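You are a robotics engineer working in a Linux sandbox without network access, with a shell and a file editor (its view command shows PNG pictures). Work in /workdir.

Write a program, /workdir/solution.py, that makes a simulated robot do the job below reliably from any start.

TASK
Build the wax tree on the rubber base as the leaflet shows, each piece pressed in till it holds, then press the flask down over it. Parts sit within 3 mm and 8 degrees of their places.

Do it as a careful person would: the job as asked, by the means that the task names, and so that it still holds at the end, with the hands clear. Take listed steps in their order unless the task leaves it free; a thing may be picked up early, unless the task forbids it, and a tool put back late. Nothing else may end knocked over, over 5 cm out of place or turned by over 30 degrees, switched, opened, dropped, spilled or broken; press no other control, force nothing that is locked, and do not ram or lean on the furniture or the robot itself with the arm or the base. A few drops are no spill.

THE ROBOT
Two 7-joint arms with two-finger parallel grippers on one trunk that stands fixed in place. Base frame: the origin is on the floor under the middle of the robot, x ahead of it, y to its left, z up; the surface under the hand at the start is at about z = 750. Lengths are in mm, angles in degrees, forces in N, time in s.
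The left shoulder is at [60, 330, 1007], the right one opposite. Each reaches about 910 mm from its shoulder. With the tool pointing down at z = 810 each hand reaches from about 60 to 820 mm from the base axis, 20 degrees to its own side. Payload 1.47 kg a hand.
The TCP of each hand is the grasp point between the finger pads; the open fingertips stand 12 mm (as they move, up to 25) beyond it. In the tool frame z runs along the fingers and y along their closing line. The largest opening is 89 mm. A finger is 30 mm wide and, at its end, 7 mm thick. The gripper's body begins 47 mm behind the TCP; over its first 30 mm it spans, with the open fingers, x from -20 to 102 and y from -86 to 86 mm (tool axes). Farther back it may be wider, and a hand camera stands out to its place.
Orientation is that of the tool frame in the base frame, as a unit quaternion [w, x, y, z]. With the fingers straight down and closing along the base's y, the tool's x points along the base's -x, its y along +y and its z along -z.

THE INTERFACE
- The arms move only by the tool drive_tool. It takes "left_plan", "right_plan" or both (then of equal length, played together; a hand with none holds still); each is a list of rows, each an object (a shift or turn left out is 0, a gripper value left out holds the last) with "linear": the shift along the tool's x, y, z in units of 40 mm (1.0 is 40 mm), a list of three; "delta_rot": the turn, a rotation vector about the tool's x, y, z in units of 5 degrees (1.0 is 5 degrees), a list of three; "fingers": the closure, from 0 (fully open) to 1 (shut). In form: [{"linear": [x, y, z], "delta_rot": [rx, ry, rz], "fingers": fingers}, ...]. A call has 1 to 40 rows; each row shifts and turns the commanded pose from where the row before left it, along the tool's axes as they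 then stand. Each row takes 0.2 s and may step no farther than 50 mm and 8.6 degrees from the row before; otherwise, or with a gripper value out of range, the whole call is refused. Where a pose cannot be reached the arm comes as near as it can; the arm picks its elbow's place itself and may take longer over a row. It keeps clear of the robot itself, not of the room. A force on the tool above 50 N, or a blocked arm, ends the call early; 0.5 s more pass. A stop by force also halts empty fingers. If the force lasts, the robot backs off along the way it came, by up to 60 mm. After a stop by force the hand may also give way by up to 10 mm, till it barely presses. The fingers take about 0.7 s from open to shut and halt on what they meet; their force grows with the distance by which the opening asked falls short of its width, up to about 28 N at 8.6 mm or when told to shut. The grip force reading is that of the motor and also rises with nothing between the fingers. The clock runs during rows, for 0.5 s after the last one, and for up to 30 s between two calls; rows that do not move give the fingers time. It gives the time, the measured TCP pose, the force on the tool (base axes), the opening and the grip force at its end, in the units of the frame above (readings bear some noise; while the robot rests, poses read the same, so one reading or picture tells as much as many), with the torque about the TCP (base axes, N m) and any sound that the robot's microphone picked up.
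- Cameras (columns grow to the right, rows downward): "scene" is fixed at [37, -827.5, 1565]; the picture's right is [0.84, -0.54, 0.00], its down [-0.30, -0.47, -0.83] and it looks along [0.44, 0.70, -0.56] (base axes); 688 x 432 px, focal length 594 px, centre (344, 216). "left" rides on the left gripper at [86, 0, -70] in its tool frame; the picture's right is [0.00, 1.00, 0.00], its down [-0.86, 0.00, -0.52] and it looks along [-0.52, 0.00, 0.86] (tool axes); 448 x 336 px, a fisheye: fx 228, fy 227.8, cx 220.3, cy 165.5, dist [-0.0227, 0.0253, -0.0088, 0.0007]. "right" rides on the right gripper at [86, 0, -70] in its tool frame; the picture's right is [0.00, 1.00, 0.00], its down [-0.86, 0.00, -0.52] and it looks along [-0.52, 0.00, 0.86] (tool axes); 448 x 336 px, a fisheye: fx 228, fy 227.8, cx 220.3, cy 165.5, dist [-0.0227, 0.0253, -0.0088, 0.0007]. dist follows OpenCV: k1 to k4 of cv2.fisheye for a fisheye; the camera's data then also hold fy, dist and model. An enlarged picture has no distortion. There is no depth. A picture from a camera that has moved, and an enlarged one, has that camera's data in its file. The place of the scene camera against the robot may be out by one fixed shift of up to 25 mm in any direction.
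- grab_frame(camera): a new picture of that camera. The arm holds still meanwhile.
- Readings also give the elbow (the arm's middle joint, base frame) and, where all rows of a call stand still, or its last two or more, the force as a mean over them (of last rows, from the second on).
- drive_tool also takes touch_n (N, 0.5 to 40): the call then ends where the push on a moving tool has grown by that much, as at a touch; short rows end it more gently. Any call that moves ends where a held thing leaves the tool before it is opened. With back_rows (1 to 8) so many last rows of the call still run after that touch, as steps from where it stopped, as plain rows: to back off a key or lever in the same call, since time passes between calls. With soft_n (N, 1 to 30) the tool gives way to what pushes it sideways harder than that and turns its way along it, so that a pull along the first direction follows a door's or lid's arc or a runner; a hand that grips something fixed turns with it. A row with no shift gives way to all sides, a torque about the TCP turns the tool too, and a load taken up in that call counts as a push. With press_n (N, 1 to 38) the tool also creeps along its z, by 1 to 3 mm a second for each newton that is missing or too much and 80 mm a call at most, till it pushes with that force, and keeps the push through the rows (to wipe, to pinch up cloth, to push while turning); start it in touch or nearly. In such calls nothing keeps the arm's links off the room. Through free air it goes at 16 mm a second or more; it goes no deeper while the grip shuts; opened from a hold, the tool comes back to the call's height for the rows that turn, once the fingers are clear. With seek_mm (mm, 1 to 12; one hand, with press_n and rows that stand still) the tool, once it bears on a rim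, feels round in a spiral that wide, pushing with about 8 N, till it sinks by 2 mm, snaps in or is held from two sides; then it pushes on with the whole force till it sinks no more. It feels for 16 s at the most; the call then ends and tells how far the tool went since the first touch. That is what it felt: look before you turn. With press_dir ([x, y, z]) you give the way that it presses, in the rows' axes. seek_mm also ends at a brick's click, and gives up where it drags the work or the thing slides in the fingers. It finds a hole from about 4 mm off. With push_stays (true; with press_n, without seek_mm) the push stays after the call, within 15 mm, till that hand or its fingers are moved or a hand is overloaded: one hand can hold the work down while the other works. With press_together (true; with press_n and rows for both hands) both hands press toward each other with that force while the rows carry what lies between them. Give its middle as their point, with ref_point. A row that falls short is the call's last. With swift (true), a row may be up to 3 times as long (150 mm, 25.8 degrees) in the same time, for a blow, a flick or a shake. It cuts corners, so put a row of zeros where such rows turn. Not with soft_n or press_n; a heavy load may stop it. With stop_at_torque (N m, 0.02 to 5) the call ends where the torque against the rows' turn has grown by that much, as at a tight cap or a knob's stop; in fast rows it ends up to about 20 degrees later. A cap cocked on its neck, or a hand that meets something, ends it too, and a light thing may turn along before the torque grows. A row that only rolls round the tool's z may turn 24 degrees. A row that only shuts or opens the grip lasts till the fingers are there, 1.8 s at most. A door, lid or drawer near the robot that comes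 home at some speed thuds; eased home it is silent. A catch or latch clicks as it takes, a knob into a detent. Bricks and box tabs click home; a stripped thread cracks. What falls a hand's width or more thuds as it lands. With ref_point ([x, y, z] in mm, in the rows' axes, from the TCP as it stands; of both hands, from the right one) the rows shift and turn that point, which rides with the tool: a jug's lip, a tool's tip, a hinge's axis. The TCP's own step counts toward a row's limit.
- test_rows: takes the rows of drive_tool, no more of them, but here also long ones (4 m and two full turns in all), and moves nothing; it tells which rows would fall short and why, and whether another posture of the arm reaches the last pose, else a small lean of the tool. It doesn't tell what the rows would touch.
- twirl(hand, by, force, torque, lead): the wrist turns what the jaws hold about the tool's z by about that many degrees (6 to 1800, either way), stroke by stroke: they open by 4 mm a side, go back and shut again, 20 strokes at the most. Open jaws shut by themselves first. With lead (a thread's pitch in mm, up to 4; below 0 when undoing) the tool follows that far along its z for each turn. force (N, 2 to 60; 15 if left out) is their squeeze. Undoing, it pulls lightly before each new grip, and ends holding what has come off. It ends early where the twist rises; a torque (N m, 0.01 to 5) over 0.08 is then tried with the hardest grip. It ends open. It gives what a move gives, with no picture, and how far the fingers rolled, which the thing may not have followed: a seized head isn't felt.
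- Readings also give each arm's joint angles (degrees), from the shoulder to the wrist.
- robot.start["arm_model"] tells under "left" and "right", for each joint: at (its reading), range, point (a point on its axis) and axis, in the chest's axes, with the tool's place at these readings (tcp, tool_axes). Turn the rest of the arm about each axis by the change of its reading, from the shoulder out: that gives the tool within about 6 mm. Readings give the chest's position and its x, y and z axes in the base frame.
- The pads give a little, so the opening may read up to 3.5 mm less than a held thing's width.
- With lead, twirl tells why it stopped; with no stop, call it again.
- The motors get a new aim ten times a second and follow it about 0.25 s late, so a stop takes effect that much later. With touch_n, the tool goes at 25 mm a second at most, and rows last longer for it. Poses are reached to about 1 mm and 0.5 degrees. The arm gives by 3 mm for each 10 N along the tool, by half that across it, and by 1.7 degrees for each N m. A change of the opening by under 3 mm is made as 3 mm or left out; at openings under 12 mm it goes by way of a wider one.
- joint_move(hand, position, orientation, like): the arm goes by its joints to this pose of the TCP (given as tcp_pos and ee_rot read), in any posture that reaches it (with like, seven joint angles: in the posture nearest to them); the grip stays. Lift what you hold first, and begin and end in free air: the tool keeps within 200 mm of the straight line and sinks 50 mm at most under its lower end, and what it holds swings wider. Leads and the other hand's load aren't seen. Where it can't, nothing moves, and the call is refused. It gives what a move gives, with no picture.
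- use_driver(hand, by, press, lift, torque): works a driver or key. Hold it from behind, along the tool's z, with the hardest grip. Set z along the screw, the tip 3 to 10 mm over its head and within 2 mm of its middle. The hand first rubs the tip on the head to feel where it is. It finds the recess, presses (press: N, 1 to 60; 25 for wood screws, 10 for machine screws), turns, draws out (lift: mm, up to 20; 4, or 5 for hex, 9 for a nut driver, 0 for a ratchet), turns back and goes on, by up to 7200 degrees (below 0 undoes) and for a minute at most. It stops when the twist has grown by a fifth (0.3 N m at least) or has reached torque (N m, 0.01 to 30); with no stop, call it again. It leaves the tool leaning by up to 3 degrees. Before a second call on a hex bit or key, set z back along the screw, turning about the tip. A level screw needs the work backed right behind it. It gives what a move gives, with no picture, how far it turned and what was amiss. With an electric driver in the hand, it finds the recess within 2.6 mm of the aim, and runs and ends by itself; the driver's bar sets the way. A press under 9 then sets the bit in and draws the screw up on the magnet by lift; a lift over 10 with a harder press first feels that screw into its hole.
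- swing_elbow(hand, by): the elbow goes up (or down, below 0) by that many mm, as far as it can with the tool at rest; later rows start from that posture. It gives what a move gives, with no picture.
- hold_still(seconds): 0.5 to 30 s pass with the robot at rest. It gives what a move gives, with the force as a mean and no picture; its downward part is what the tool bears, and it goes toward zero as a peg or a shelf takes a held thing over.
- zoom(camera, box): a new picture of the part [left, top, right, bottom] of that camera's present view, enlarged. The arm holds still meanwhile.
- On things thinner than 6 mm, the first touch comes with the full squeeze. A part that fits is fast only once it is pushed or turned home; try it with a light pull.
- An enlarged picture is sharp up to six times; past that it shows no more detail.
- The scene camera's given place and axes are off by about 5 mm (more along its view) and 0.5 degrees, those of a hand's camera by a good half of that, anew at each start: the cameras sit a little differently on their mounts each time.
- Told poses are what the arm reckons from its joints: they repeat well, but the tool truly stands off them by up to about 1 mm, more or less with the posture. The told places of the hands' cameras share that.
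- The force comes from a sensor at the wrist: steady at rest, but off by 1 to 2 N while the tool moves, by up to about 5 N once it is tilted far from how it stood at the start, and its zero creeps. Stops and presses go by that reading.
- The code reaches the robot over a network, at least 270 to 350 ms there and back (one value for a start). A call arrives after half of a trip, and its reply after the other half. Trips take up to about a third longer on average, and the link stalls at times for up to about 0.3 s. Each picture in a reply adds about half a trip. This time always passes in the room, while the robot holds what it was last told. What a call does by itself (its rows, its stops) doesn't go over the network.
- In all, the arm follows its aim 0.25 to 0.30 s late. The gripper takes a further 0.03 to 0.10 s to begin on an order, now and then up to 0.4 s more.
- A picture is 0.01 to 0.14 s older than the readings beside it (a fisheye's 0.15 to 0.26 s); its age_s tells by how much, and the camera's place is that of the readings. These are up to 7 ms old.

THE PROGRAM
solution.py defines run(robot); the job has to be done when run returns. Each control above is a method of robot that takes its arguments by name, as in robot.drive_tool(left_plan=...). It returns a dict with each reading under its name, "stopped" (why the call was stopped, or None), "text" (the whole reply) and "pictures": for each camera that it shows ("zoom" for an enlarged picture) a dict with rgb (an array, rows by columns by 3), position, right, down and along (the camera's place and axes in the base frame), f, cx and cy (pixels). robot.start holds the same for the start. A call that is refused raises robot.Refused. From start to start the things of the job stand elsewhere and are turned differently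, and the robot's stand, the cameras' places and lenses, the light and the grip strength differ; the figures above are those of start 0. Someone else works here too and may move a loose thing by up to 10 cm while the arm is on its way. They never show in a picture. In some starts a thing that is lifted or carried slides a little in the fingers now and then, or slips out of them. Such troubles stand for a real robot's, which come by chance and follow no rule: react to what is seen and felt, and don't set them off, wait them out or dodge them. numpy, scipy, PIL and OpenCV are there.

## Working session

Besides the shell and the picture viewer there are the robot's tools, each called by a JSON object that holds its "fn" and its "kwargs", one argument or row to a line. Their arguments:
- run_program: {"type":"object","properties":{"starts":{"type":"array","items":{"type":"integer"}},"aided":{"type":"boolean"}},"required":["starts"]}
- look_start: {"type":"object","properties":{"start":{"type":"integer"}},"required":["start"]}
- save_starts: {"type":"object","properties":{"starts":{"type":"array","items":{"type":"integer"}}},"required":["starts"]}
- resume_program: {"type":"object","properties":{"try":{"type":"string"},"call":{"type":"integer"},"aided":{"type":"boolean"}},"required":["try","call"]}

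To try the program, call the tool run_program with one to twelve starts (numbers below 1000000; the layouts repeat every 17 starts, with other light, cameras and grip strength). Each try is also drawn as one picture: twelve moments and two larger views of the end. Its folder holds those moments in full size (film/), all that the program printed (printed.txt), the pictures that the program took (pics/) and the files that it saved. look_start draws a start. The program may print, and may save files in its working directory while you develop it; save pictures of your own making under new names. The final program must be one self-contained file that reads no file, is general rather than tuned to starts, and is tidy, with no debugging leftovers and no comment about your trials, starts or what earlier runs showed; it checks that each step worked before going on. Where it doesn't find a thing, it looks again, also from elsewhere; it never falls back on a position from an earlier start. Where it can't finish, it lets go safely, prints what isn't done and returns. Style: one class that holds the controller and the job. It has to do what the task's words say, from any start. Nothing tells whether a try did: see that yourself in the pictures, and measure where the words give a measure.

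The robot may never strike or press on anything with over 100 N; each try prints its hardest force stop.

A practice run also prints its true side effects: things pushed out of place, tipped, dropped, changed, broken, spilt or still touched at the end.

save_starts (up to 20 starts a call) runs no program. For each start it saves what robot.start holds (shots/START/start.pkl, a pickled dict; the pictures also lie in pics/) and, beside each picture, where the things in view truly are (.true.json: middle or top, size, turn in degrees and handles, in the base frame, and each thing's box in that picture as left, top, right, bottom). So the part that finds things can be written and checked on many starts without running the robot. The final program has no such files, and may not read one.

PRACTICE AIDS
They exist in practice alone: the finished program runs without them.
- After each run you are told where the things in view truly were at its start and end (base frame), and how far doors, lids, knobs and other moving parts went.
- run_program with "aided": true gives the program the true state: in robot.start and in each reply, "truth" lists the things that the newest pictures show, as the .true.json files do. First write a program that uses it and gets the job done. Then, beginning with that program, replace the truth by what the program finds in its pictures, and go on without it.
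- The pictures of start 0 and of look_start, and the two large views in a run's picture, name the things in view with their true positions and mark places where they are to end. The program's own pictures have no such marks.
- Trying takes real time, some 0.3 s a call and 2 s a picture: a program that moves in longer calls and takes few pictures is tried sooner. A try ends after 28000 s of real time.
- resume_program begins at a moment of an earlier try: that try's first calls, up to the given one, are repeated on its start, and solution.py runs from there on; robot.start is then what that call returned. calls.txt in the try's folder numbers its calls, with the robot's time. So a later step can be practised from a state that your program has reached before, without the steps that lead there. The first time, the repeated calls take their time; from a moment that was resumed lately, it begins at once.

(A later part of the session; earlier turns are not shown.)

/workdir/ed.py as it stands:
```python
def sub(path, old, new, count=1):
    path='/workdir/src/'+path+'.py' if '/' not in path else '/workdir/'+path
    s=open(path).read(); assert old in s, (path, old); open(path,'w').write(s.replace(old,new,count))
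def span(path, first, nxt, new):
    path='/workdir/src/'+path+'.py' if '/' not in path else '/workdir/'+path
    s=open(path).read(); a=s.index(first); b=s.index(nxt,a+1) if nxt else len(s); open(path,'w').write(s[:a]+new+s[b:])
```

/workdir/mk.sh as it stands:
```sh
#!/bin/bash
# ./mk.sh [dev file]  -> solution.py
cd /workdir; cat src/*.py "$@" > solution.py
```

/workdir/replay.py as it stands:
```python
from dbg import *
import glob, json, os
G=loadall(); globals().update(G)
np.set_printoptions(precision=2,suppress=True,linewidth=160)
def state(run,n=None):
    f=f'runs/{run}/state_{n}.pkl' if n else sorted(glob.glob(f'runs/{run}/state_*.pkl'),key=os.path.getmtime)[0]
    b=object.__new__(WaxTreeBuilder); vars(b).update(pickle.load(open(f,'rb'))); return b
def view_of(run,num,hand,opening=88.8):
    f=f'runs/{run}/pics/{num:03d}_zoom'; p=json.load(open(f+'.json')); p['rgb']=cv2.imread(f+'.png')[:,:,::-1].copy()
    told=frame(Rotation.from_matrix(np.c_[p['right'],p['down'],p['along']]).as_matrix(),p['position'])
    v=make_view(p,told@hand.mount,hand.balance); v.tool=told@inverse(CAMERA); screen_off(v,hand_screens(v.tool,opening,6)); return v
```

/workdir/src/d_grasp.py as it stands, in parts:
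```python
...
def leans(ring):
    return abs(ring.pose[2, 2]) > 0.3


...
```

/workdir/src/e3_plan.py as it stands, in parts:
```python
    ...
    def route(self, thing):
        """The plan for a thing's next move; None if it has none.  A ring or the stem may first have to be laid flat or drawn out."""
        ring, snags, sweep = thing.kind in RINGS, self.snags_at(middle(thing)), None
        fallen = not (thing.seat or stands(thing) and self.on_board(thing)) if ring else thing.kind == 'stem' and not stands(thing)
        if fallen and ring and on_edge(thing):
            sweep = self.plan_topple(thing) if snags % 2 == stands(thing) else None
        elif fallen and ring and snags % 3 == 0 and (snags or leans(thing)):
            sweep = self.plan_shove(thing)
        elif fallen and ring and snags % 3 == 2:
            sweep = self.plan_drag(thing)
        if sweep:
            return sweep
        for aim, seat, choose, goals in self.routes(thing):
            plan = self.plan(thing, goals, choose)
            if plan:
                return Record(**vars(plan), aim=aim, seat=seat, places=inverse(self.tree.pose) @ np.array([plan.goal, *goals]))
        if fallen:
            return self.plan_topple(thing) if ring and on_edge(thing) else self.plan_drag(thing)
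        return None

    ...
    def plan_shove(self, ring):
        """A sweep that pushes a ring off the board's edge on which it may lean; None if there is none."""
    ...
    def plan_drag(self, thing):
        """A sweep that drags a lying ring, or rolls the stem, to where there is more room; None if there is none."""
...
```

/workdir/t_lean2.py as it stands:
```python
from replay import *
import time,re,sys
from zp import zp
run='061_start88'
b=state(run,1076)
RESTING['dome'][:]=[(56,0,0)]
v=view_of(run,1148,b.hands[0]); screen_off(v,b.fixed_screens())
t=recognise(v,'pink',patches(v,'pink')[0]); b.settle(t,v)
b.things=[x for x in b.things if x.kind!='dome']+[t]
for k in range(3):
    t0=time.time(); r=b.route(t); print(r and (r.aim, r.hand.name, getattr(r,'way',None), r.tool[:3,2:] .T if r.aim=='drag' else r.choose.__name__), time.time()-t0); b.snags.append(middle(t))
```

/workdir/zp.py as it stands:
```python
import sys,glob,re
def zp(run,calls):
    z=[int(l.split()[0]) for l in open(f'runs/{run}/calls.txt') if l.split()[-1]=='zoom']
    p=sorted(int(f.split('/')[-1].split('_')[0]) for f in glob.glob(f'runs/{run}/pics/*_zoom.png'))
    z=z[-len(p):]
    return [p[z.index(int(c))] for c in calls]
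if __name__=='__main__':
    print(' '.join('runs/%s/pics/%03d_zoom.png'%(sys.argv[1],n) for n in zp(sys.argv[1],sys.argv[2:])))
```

{"fn": "run_program", "kwargs": {
  "starts": [0,1,2,4],
  "aided": true
}}

```text
start 0: the program ran to its end; ended at 520 s after 249 calls; force stops 0; side effects: none; picture: runs/064_start0/film.png
truly, at the start (base frame, mm): rubber sprue base middle [449.0, 167.0, 762.0], turned -129.0 degrees; wax stem middle [558.0, 143.0, 756.0], turned -123.0 degrees; red wax tier middle [628.0, 396.0, 792.0], turned -129.0 degrees; wax band middle [435.0, 24.0, 772.0], turned -90.0 degrees; wax band middle [475.0, -24.0, 772.0], turned -90.0 degrees; wax band middle [515.0, 24.0, 772.0], turned -90.0 degrees; wax band middle [555.0, -24.0, 772.0], turned -90.0 degrees; wax band middle [595.0, 24.0, 772.0], turned -90.0 degrees; yellow wax tier middle [668.0, 202.0, 773.0], turned -43.0 degrees; wax signet middle [691.0, 112.0, 753.0], turned -30.0 degrees; wax signet middle [378.0, 341.0, 753.0], turned 105.0 degrees; wax signet middle [695.0, 44.0, 753.0], turned 95.0 degrees; wax signet middle [397.0, -51.0, 753.0], turned -148.0 degrees; wax signet middle [577.0, 215.0, 753.0], turned 152.0 degrees; wax dome middle [511.0, -55.0, 754.0], turned -112.0 degrees; perforated flask middle [614.0, -151.0, 794.0], turned 53.0 degrees
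truly, at the end (base frame, mm): rubber sprue base middle [449.0, 167.0, 762.0], turned -129.0 degrees; wax stem middle [558.0, 143.0, 756.0], turned -123.0 degrees; red wax tier middle [628.0, 396.0, 792.0], turned -129.0 degrees; wax band middle [435.0, 24.0, 772.0], turned -90.0 degrees; wax band middle [475.0, -24.0, 772.0], turned -90.0 degrees; wax band middle [515.0, 24.0, 772.0], turned -90.0 degrees; wax band middle [555.0, -24.0, 772.0], turned -90.0 degrees; wax band middle [595.0, 24.0, 772.0], turned -90.0 degrees; yellow wax tier middle [668.0, 202.0, 773.0], turned -43.0 degrees; wax signet middle [566.0, 239.0, 753.0], turned 17.0 degrees; wax signet middle [378.0, 341.0, 753.0], turned 105.0 degrees; wax signet middle [397.0, -51.0, 753.0], turned -148.0 degrees; wax signet middle [446.0, -181.0, 753.0], turned -165.0 degrees; wax dome middle [511.0, -55.0, 754.0], turned -112.0 degrees; perforated flask middle [614.0, -151.0, 794.0], turned 53.0 degrees; pattern board middle [535.0, 0.0, 757.0], turned -90.0 degrees

start 1: the program ran to its end; ended at 956 s after 407 calls; force stops 0; side effects: none; picture: runs/064_start1/film.png
truly, at the start (base frame, mm): rubber sprue base middle [613.0, 169.0, 762.0], turned -175.0 degrees; wax stem middle [457.0, 144.0, 756.0], turned 16.0 degrees; red wax tier middle [544.0, 441.0, 785.0], turned -12.0 degrees; wax band middle [485.0, 24.0, 772.0], turned -90.0 degrees; wax band middle [525.0, -24.0, 772.0], turned -90.0 degrees; wax band middle [565.0, 24.0, 772.0], turned -90.0 degrees; wax band middle [605.0, -24.0, 772.0], turned -90.0 degrees; wax band middle [645.0, 24.0, 772.0], turned -90.0 degrees; yellow wax tier middle [691.0, 422.0, 773.0], turned -85.0 degrees; wax signet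 middle [542.0, -68.0, 753.0], turned 125.0 degrees; wax signet middle [420.0, 0.0, 753.0], turned 148.0 degrees; wax signet middle [622.0, 81.0, 753.0], turned -172.0 degrees; wax signet middle [501.0, -143.0, 753.0], turned -3.0 degrees; wax signet middle [595.0, -178.0, 753.0], turned 14.0 degrees; wax dome middle [510.0, 147.0, 754.0], turned -5.0 degrees; perforated flask middle [674.0, -183.0, 794.0], turned -179.0 degrees
truly, at the end (base frame, mm): rubber sprue base middle [613.0, 169.0, 762.0], turned -175.0 degrees; wax stem middle [457.0, 144.0, 756.0], turned 16.0 degrees; red wax tier middle [544.0, 441.0, 785.0], turned -12.0 degrees; wax band middle [488.0, 24.0, 772.0], turned -90.0 degrees; wax band middle [528.0, -24.0, 772.0], turned -90.0 degrees; wax band middle [568.0, 24.0, 772.0], turned -90.0 degrees; wax band middle [608.0, -24.0, 772.0], turned -90.0 degrees; wax band middle [648.0, 25.0, 772.0], turned -90.0 degrees; yellow wax tier middle [691.0, 422.0, 773.0], turned -85.0 degrees; wax signet middle [542.0, -68.0, 753.0], turned 125.0 degrees; wax signet middle [520.0, 101.0, 753.0], turned -86.0 degrees; wax signet middle [457.0, -27.0, 761.0], turned -70.0 degrees; wax signet middle [500.0, -181.0, 753.0], turned -3.0 degrees; wax signet middle [595.0, -178.0, 753.0], turned 14.0 degrees; wax dome middle [493.0, 240.0, 754.0], turned 148.0 degrees; perforated flask middle [674.0, -183.0, 794.0], turned -179.0 degrees

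start 2: the program ran to its end; ended at 896 s after 394 calls; force stops 0; side effects: none; picture: runs/064_start2/film.png
truly, at the start (base frame, mm): rubber sprue base middle [749.0, 256.0, 762.0], turned 171.0 degrees; wax stem middle [608.0, 224.0, 756.0], turned -63.0 degrees; red wax tier middle [565.0, 505.0, 778.0], turned -116.0 degrees; wax band middle [535.0, 124.0, 772.0], turned -90.0 degrees; wax band middle [575.0, 76.0, 772.0], turned -90.0 degrees; wax band middle [615.0, 124.0, 772.0], turned -90.0 degrees; wax band middle [655.0, 76.0, 772.0], turned -90.0 degrees; wax band middle [695.0, 124.0, 772.0], turned -90.0 degrees; yellow wax tier middle [621.0, 400.0, 787.0], turned 151.0 degrees; wax signet middle [613.0, -10.0, 753.0], turned -133.0 degrees; wax signet middle [538.0, 268.0, 753.0], turned 53.0 degrees; wax signet middle [486.0, 72.0, 753.0], turned 125.0 degrees; wax signet middle [493.0, -12.0, 753.0], turned -159.0 degrees; wax signet middle [563.0, 200.0, 753.0], turned 164.0 degrees; wax dome middle [552.0, -29.0, 754.0], turned 12.0 degrees; perforated flask middle [819.0, -90.0, 794.0], turned -133.0 degrees
truly, at the end (base frame, mm): rubber sprue base middle [749.0, 256.0, 762.0], turned 171.0 degrees; wax stem middle [608.0, 224.0, 756.0], turned -63.0 degrees; red wax tier middle [565.0, 505.0, 778.0], turned -116.0 degrees; wax band middle [537.0, 121.0, 772.0], turned -89.0 degrees; wax band middle [577.0, 74.0, 772.0], turned -89.0 degrees; wax band middle [618.0, 121.0, 772.0], turned -96.0 degrees; wax band middle [657.0, 75.0, 772.0], turned -89.0 degrees; wax band middle [697.0, 124.0, 772.0], turned -89.0 degrees; yellow wax tier middle [621.0, 400.0, 787.0], turned 151.0 degrees; wax signet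 middle [613.0, -10.0, 753.0], turned -133.0 degrees; wax signet middle [538.0, 268.0, 753.0], turned 53.0 degrees; wax signet middle [625.0, 301.0, 753.0], turned 166.0 degrees; wax signet middle [646.0, -78.0, 753.0], turned -74.0 degrees; wax signet middle [550.0, 200.0, 753.0], turned -27.0 degrees; wax dome middle [566.0, -100.0, 754.0], turned -1.0 degrees; perforated flask middle [819.0, -90.0, 794.0], turned -133.0 degrees

start 4: the program ran to its end; ended at 1017 s after 441 calls; force stops 0; side effects: none; picture: runs/064_start4/film.png
truly, at the start (base frame, mm): rubber sprue base middle [628.0, 33.0, 762.0], turned -95.0 degrees; wax stem middle [429.0, 141.0, 756.0], turned -71.0 degrees; red wax tier middle [416.0, 213.0, 778.0], turned 101.0 degrees; wax band middle [488.0, -70.0, 772.0], turned -95.0 degrees; wax band middle [523.0, -122.0, 772.0], turned -95.0 degrees; wax band middle [568.0, -78.0, 772.0], turned -95.0 degrees; wax band middle [603.0, -129.0, 772.0], turned -95.0 degrees; wax band middle [647.0, -85.0, 772.0], turned -95.0 degrees; yellow wax tier middle [659.0, 360.0, 778.0], turned 12.0 degrees; wax signet middle [432.0, 62.0, 753.0], turned -54.0 degrees; wax signet middle [517.0, 113.0, 753.0], turned 95.0 degrees; wax signet middle [537.0, 11.0, 753.0], turned -30.0 degrees; wax signet middle [461.0, -268.0, 753.0], turned -35.0 degrees; wax signet middle [736.0, 98.0, 753.0], turned 84.0 degrees; wax dome middle [473.0, -196.0, 754.0], turned 137.0 degrees; perforated flask middle [650.0, -259.0, 794.0], turned -138.0 degrees
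truly, at the end (base frame, mm): rubber sprue base middle [628.0, 33.0, 762.0], turned -95.0 degrees; wax stem middle [429.0, 141.0, 756.0], turned -71.0 degrees; red wax tier middle [416.0, 213.0, 778.0], turned 101.0 degrees; wax band middle [488.0, -70.0, 772.0], turned -95.0 degrees; wax band middle [523.0, -122.0, 772.0], turned -95.0 degrees; wax band middle [568.0, -78.0, 772.0], turned -95.0 degrees; wax band middle [603.0, -129.0, 772.0], turned -95.0 degrees; wax band middle [647.0, -85.0, 772.0], turned -95.0 degrees; yellow wax tier middle [659.0, 360.0, 778.0], turned 12.0 degrees; wax signet middle [494.0, 160.0, 753.0], turned 38.0 degrees; wax signet middle [514.0, 98.0, 753.0], turned 108.0 degrees; wax signet middle [514.0, 20.0, 753.0], turned -72.0 degrees; wax signet middle [461.0, -268.0, 753.0], turned -35.0 degrees; wax signet middle [736.0, 98.0, 753.0], turned 84.0 degrees; wax dome middle [497.0, 321.0, 754.0], turned -140.0 degrees; perforated flask middle [650.0, -259.0, 794.0], turned -138.0 degrees
```

```bash
cd /workdir && for s in 0 1 2 4; do echo == $s; grep -E 'RES|route|drag |!!|pick !' runs/064_start$s/log.txt | grep -v 'REFUSED\|move !!' | sed 's/array(//; s/, dtype=int32)//; s/take\[.*//' | cut -c1-110; done
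```

```text
== 0
[52 105] RES no plan
[83 168] RES 1 0 signet [500.6 294.9 760.9] tilt 57 s0.91 m1.00   [[500, 295, 760]]
[83 168] route  signet drag left [  0.6 -32.   -0. ] (1s)
[83 168] RES lean 55
[92 192]  drag True l [507.8 277.7 822.5] o12.9 F[ 0.  -0.6 -0.1] (7s)
[97 199] RES 1 1 signet [501.9 287.4 754.2] tilt 87 s0.83 m0.98   [[501, 287, 753]]
[97 199] route  signet table None grasps left z[ 0.  -0.1 -1. ] 
[126 259] RES 1 2 signet [ 446.2 -181.2  753.8] tilt 83 s0.83 m0.98   [[ 446, -181,  753]]
[126 259] RES free
[143 293] pick !! False l [394.6 -51.6 816.9] o27.8 F[-0.3 -0.3  0.1] (10s)
[143 293] RES staging failed
[175 352] RES 3 0 signet [522.4 294.4 760.7] tilt 59 s0.84 m0.98   [[523, 294, 761]]
[175 352] route  signet table None grasps left z[-0. -0. -1.] 
[181 365]  pick !! False l [523.  282.9 819.2] o27.8 F[-0.4 -0.2  0.3] (4s)
[186 373] RES 3 1 signet [523.1 294.2 760.7] tilt 58 s0.84 m0.96   [[523, 294, 761]]
[186 373] route  signet drag left [-20.  -34.6   0. ] (11s)
[186 373] RES lean 45
[195 409]  drag True l [492.3 252.6 815.2] o12.6 F[-0.4 -0.5  0. ] (9s)
[200 416] RES 3 2 signet [523.1 295.6 754.2] tilt 82 s0.83 m0.98   [[522, 294, 761]]
[200 416] route  signet drag right [  2.4 -31.9  -0. ] (1s)
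[200 416] RES lean 55
[210 446]  drag True r [515.1 281.7 821.6] o12.6 F[ 0.4 -0.4 -0.3] (9s)
[216 456] RES 3 3 signet [522.5 287.6 753.8] tilt 83 s0.86 m1.00   [[523, 288, 753]]
[216 456] route  signet table None grasps left z[ 0. -0. -1.] 
[243 507] RES 3 4 signet [565.6 239.6 753.7] tilt 84 s0.83 m0.99   [[566, 239, 753]]
[243 507] RES free
== 1
[81 175] RES 0 0 dome [476.  -52.6 761.4] tilt 54 s0.95 m1.00   [[474, -53, 761]]
[81 175] route  dome drag left [ -9.6 -30.5  -0. ] (0s)
[81 175] RES lean 0
[89 202]  drag True l [475.7 -49.  820. ] o12.4 F[-0.5 -0.2 -0.1] (7s)
[95 213] RES 0 1 dome [471.9 -59.9 754.8] tilt 79 s0.87 m1.00   [[472, -60, 754]]
[95 213] route  dome table None grasps left z[-0.  -0.1 -1. ] 
[124 284] RES 0 2 dome [495.9 240.7 754.6] tilt 80 s0.92 m1.00   [[494, 240, 754]]
[124 284] RES free
[155 348] RES 1 0 dome [612.7 300.5 761.3] tilt 54 s0.93 m1.00   [[612, 301, 761]]
[155 348] route  dome drag left [-15.5 -28.   -0. ] (1s)
[155 348] RES lean 55
[165 375]  drag True l [599.  286.1 822.5] o12.8 F[ 0.2  0.2 -0.6] (7s)
[170 383] RES 1 1 dome [606.3 293.  754.8] tilt 79 s0.90 m0.99   [[606, 292, 754]]
[170 383] route  dome table None grasps left z[ 0. -0. -1.] 
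[198 443] RES 1 2 dome [493.7 240.2 754.5] tilt 81 s0.92 m0.99   [[493, 240, 754]]
[198 443] RES free
[229 507] RES 2 0 signet [458.3 -29.5 761.1] tilt 57 s0.85 m0.98   [[459, -30, 762]]
[229 507] route  signet drag left [-29.9 -11.5  -0. ] (0s)
[229 507] RES lean 0
[238 537]  drag True l [462.6 -33.5 820.3] o12.4 F[-0.3 -0.2 -0.4] (9s)
[243 544] RES 2 1 signet [455.2 -37.7 753.6] tilt 84 s0.89 m0.98   [[454, -38, 753]]
[243 544] route  signet table None grasps left z[ 0. -0. -1.] 
[253 570]  pick !! False l [449.1 -34.9 819.1] o27.6 F[-0.7 -0.5 -0.4] (8s)
[258 581] RES 2 2 signet [454.2 -38.5 753.7] tilt 84 s0.86 m1.00   [[454, -38, 753]]
[258 581] route  signet drag left [  0. 140.   0.] (1s)
[258 581] RES lean 45
[266 612]  drag True l [438.6 102.9 810.2] o12.4 F[-0.3 -0.1 -0.6] (9s)
[271 619] RES 2 3 signet [454.9  94.  753.7] tilt 84 s0.83 m0.99   [[454,  93, 753]]
[271 619] route  signet table None grasps left z[-0. -0. -1.] 
[300 689] RES 2 4 signet [519.  101.1 753.6] tilt 84 s0.85 m1.00   [[520, 101, 753]]
[300 689] RES free
[331 759] RES 3 0 signet [461.  -29.8 761.2] tilt 56 s0.43 m0.51   [[460, -30, 762]]
[331 759] route  signet drag right [-29.3 -12.9  -0. ] (1s)
[331 759] RES lean 45
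[341 792]  drag True r [453.7 -55.8 824.3] o12.8 F[-0.4  1.2  0.6] (8s)
[347 802] RES 3 1 signet [456.8 -31.3 753.8] tilt 85 s0.66 m0.86   [[457, -30, 761]]
[347 802] route  signet table None grasps left z[-0.  0. -1.] 
[353 820]  pick !! False l [452.2 -30.9 820.1] o27.6 F[-0.4 -0.7  0. ] (5s)
[358 828] RES 3 2 signet [456.8 -28.6 760.6] tilt 59 s0.86 m0.98   [[457, -30, 761]]
[358 828] route  signet drag right [ 25.9 -96.6   0. ] (6s)
[358 828] RES lean 45
[368 868]  drag True r [ 481.6 -136.9  816.4] o12.8 F[-0.2  0.8  0.3] (12s)
[373 875] RES 3 3 signet [ 500.8 -141.7  753.7] tilt 84 s0.86 m0.99   [[ 501, -143,  753]]
[373 875] route  signet table None grasps left z[ 0. -0. -1.] 
[403 948] RES 3 4 signet [ 499.8 -180.3  753.7] tilt 84 s0.85 m1.00   [[ 500, -181,  753]]
[403 948] RES free
== 2
[73 164] RES 0 0 dome [622.7 151.3 761.5] tilt 53 s0.94 m1.00   [[623, 152, 761]]
[73 164] route  dome table None rough_grasps left z[-0.   0.2 -1. ] 
[101 232] RES 0 1 dome [ 564.9 -101.2  754.5] tilt 80 s0.90 m1.00   [[ 566, -100,  754]]
[101 232] RES free
[135 301] RES 1 0 signet [512.1  53.4 760.9] tilt 58 s0.93 m1.00   [[513,  54, 761]]
[135 301] route  signet drag left [-20.3 -24.8  -0. ] (0s)
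[135 301] RES lean 0
[143 326]  drag True l [515.9  54.7 821. ] o12.8 F[ 0.2  0.  -0.2] (6s)
[148 333] RES 1 1 signet [511.5  38.5 753.8] tilt 85 s0.88 m1.00   [[512,  39, 753]]
[148 333] route  signet table None grasps left z[-0.  -0.1 -1. ] 
[175 395] RES 1 2 signet [624.  300.1 753.8] tilt 83 s0.84 m0.99   [[625, 301, 753]]
[175 395] RES free
[206 460] RES 2 0 signet [506.4  61.6 761.4] tilt 56 s0.50 m0.62   [[506,  62, 761]]
[206 460] route  signet table None grasps left z[-0. -0. -1.] 
[212 473]  pick !! False l [498.4  59.5 820. ] o27.6 F[ 0.1  0.2 -0.2] (4s)
[217 480] RES 2 1 signet [505.1  61.2 761. ] tilt 57 s0.87 m0.98   [[506,  62, 761]]
[217 480] route  signet drag left [ 20.  -34.6   0. ] (6s)
[217 480] RES lean 45
[225 512]  drag True l [509.9  30.6 813.5] o12.4 F[-0.9  0.3  0.4] (9s)
[230 519] RES 2 2 signet [520.3  43.  753.7] tilt 84 s0.88 m1.00   [[521,  44, 753]]
[230 519] route  signet drag right [-12.4 -29.5  -0. ] (1s)
[230 519] RES lean 45
[240 550]  drag True r [518.3  21.6 824. ] o12.4 F[ 0.4 -0.1 -0.4] (9s)
[246 562] RES 2 3 signet [520.5  43.6 753.6] tilt 84 s0.86 m0.99   [[521,  44, 753]]
[246 562] route  signet table None rough_grasps left z[-0. -0. -1.] 
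[275 626] RES 2 4 signet [645.4 -79.5 753.5] tilt 84 s0.84 m1.00   [[646, -78, 753]]
[275 626] RES free
[309 698] RES 3 0 signet [505.4  61.5 754.1] tilt 86 s0.42 m0.57   [[507,  65, 761]]
[309 698] route  signet table None grasps left z[-0. -0. -1.] 
[315 713]  pick !! False l [500.6  59.5 820.3] o27.6 F[0.1 0.1 0.1] (5s)
[320 722] RES 3 1 signet [506.5  64.  760.7] tilt 59 s0.86 m0.98   [[507,  65, 761]]
[320 722] route  signet table None grasps left z[-0. -0. -1.] 
[326 736]  pick !! False l [502.4  61.7 819.7] o27.2 F[ 0.   0.2 -0.1] (4s)
[331 743] RES 3 2 signet [506.6  64.  760.8] tilt 58 s0.87 m0.98   [[507,  65, 761]]
[331 743] route  signet drag left [ 18.1 -67.6   0. ] (5s)
[331 743] RES lean 45
[342 782]  drag True l [526.3 -16.  819.6] o12.8 F[ 0.  -0.1 -0.8] (10s)
[347 790] RES 3 3 signet [506.   65.8 753.9] tilt 86 s0.67 m0.85   [[507,  65, 761]]
[347 790] route  signet drag right [-30.6  -9.4  -0. ] (0s)
[347 790] RES lean 0
[357 822]  drag True r [511.5  72.  820.3] o12.8 F[ 0.3 -0.1  0.9] (9s)
[363 832] RES 3 4 signet [501.2  64.9 753.6] tilt 85 s0.91 m1.00   [[501,  65, 753]]
[363 832] route  signet table None grasps left z[ 0. -0. -1.] 
[390 887] RES 3 5 signet [550.  198.9 753.6] tilt 84 s0.85 m0.99   [[550, 200, 753]]
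[390 887] RES free
== 4
[84 179] RES 0 0 dome [591.6 157.2 761.5] tilt 53 s0.93 m0.99   [[592, 157, 761]]
[84 179] route  dome drag left [ 13.4 -29.1  -0. ] (0s)
[84 179] RES lean 0
[92 208]  drag True l [590.5 160.8 819.9] o12.5 F[-0.1 -0.1 -0.2] (8s)
[97 215] RES 0 1 dome [599.5 149.4 754.9] tilt 79 s0.88 m1.00   [[599, 149, 754]]
[97 215] route  dome table None grasps left z[ 0. -0. -1.] 
[124 275] RES 0 2 dome [496.2 321.  754.6] tilt 80 s0.91 m1.00   [[497, 321, 754]]
[124 275] RES free
[156 335] RES 1 0 signet [549.8 169.9 761. ] tilt 57 s0.91 m1.00   [[550, 169, 761]]
[156 335] route  signet drag right [-25.1 -19.8  -0. ] (1s)
[156 335] RES lean 55
[166 365]  drag True r [534.7 156.5 822.3] o12.5 F[ 0.5 -0.2 -0.2] (8s)
[173 378] RES 1 1 signet [541.2 167.1 754.2] tilt 87 s0.84 m0.99   [[541, 167, 753]]
[173 378] route  signet table None grasps left z[-0. -0. -1.] 
[200 438] RES 1 2 signet [514.1  99.  753.7] tilt 83 s0.86 m1.00   [[514,  98, 753]]
[200 438] RES free
[231 500] RES 2 0 signet [554.5 161.5 760.4] tilt 60 s0.86 m0.98   [[554, 161, 761]]
[231 500] route  signet table None grasps left z[ 0.  0. -1.] 
[239 518]  pick !! False l [550.7 157.4 790.1] o27.6 F[0.1 0.1 0.1] (6s)
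[244 528] RES 2 1 signet [554.5 161.7 760.6] tilt 59 s0.89 m0.99   [[554, 161, 761]]
[244 528] route  signet drag right [-34.6 -20.    0. ] (7s)
[244 528] RES lean 45
[254 563]  drag True r [510.7 129.9 815.4] o12.5 F[ 0.4 -0.1 -0.3] (10s)
[261 576] RES 2 2 signet [552.9 164.7 753.8] tilt 83 s0.87 m1.00   [[552, 164, 761]]
[261 576] route  signet drag left [-22.8 -22.5  -0. ] (0s)
[261 576] RES lean 0
[269 604]  drag True l [554.8 171.9 820.4] o12.5 F[-0.3  0.   0.2] (7s)
[274 611] RES 2 3 signet [544.6 156.8 753.7] tilt 84 s0.86 m0.99   [[545, 156, 753]]
[274 611] route  signet table None grasps left z[ 0.  0. -1.] 
[302 672] RES 2 4 signet [494.5 160.7 753.7] tilt 84 s0.86 m0.99   [[494, 160, 753]]
[302 672] RES free
[333 733] RES 3 0 signet [559.1 157.  760.5] tilt 59 s0.91 m0.99   [[559, 157, 761]]
[333 733] route  signet table None grasps left z[ 0. -0. -1.] 
[339 749]  pick !! False l [553.4 150.3 820.3] o27.6 F[0.  0.2 0.2] (4s)
[344 757] RES 3 1 signet [559.3 157.  760.8] tilt 58 s0.91 m0.99   [[559, 157, 761]]
[344 757] route  signet drag right [ 20.  -34.6   0. ] (9s)
[344 757] RES lean 45
[355 799]  drag True r [568.4 111.8 812.5] o12.5 F[ 1.2  0.  -0.1] (12s)
[362 812] RES 3 2 signet [571.6 148.3 753.5] tilt 84 s0.91 m1.00   [[571, 148, 753]]
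[362 812] route  signet drag right [ -6.5 -31.3  -0. ] (1s)
[362 812] RES lean 55
[372 843]  drag True r [570.3 129.3 822.9] o12.5 F[ 1.3 -0.1 -0.1] (9s)
[379 856] RES 3 3 signet [571.7 148.1 753.5] tilt 84 s0.89 m0.98   [[571, 148, 753]]
[379 856] route  signet drag right [ -6.4 -31.4  -0. ] (1s)
[379 856] RES lean 45
[389 885]  drag True r [572.7 130.2 824.3] o12.5 F[ 1.1 -0.1  0. ] (7s)
[396 897] RES 3 4 signet [571.5 148.2 753.5] tilt 84 s0.90 m1.00   [[571, 148, 753]]
[396 897] route  signet drag right [ 10.4 -38.6   0. ] (7s)
[396 897] RES lean 45
[406 937]  drag True r [571.   97.  808.2] o12.5 F[ 1.1 -0.2  0.3] (11s)
[413 950] RES 3 5 signet [582.1 112.9 753.6] tilt 84 s0.87 m0.99   [[582, 112, 753]]
[413 950] route  signet table None grasps left z[ 0. -0. -1.] 
```

```bash
cd /workdir && cat > /tmp/e.py <<'E'
from ed import *
sub('e3_plan','''        elif fallen and ring and snags % 3 == 0 and (snags or leans(thing)):
            sweep = self.plan_shove(thing)
        elif fallen and ring and snags % 3 == 2:
            sweep = self.plan_drag(thing)
''','''        elif fallen and ring and snags % 3 == 2:
            sweep = self.plan_drag(thing)
        elif fallen and ring and (leans(thing) or snags % 6 == 3):
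            sweep = self.plan_shove(thing)
''')
E
PYTHONPATH=.:$PYTHONPATH python3 /tmp/e.py; python3 t_lean2.py; cp -r src bak/src_065; ./mk.sh dev/harness.py; awk 'length>140 {print FILENAME": "FNR}' src/*.py
```

```text
('drag', 'right', array([-121.24,   70.  ,    0.  ]), array([[ -0.24,   0.66,  -0.71],
       [624.97,  92.99, 794.28]])) 8.211370468139648
('drag', 'right', array([ 0.55, 32.  , -0.  ]), array([[  0.78,  -0.45,  -0.44],
       [597.5 ,  74.45, 791.29]])) 1.3944511413574219
('drag', 'left', array([ 0.55, 32.  , -0.  ]), array([[  0.7 ,   0.12,  -0.71],
       [611.  ,  64.55, 794.92]])) 1.412994384765625
```

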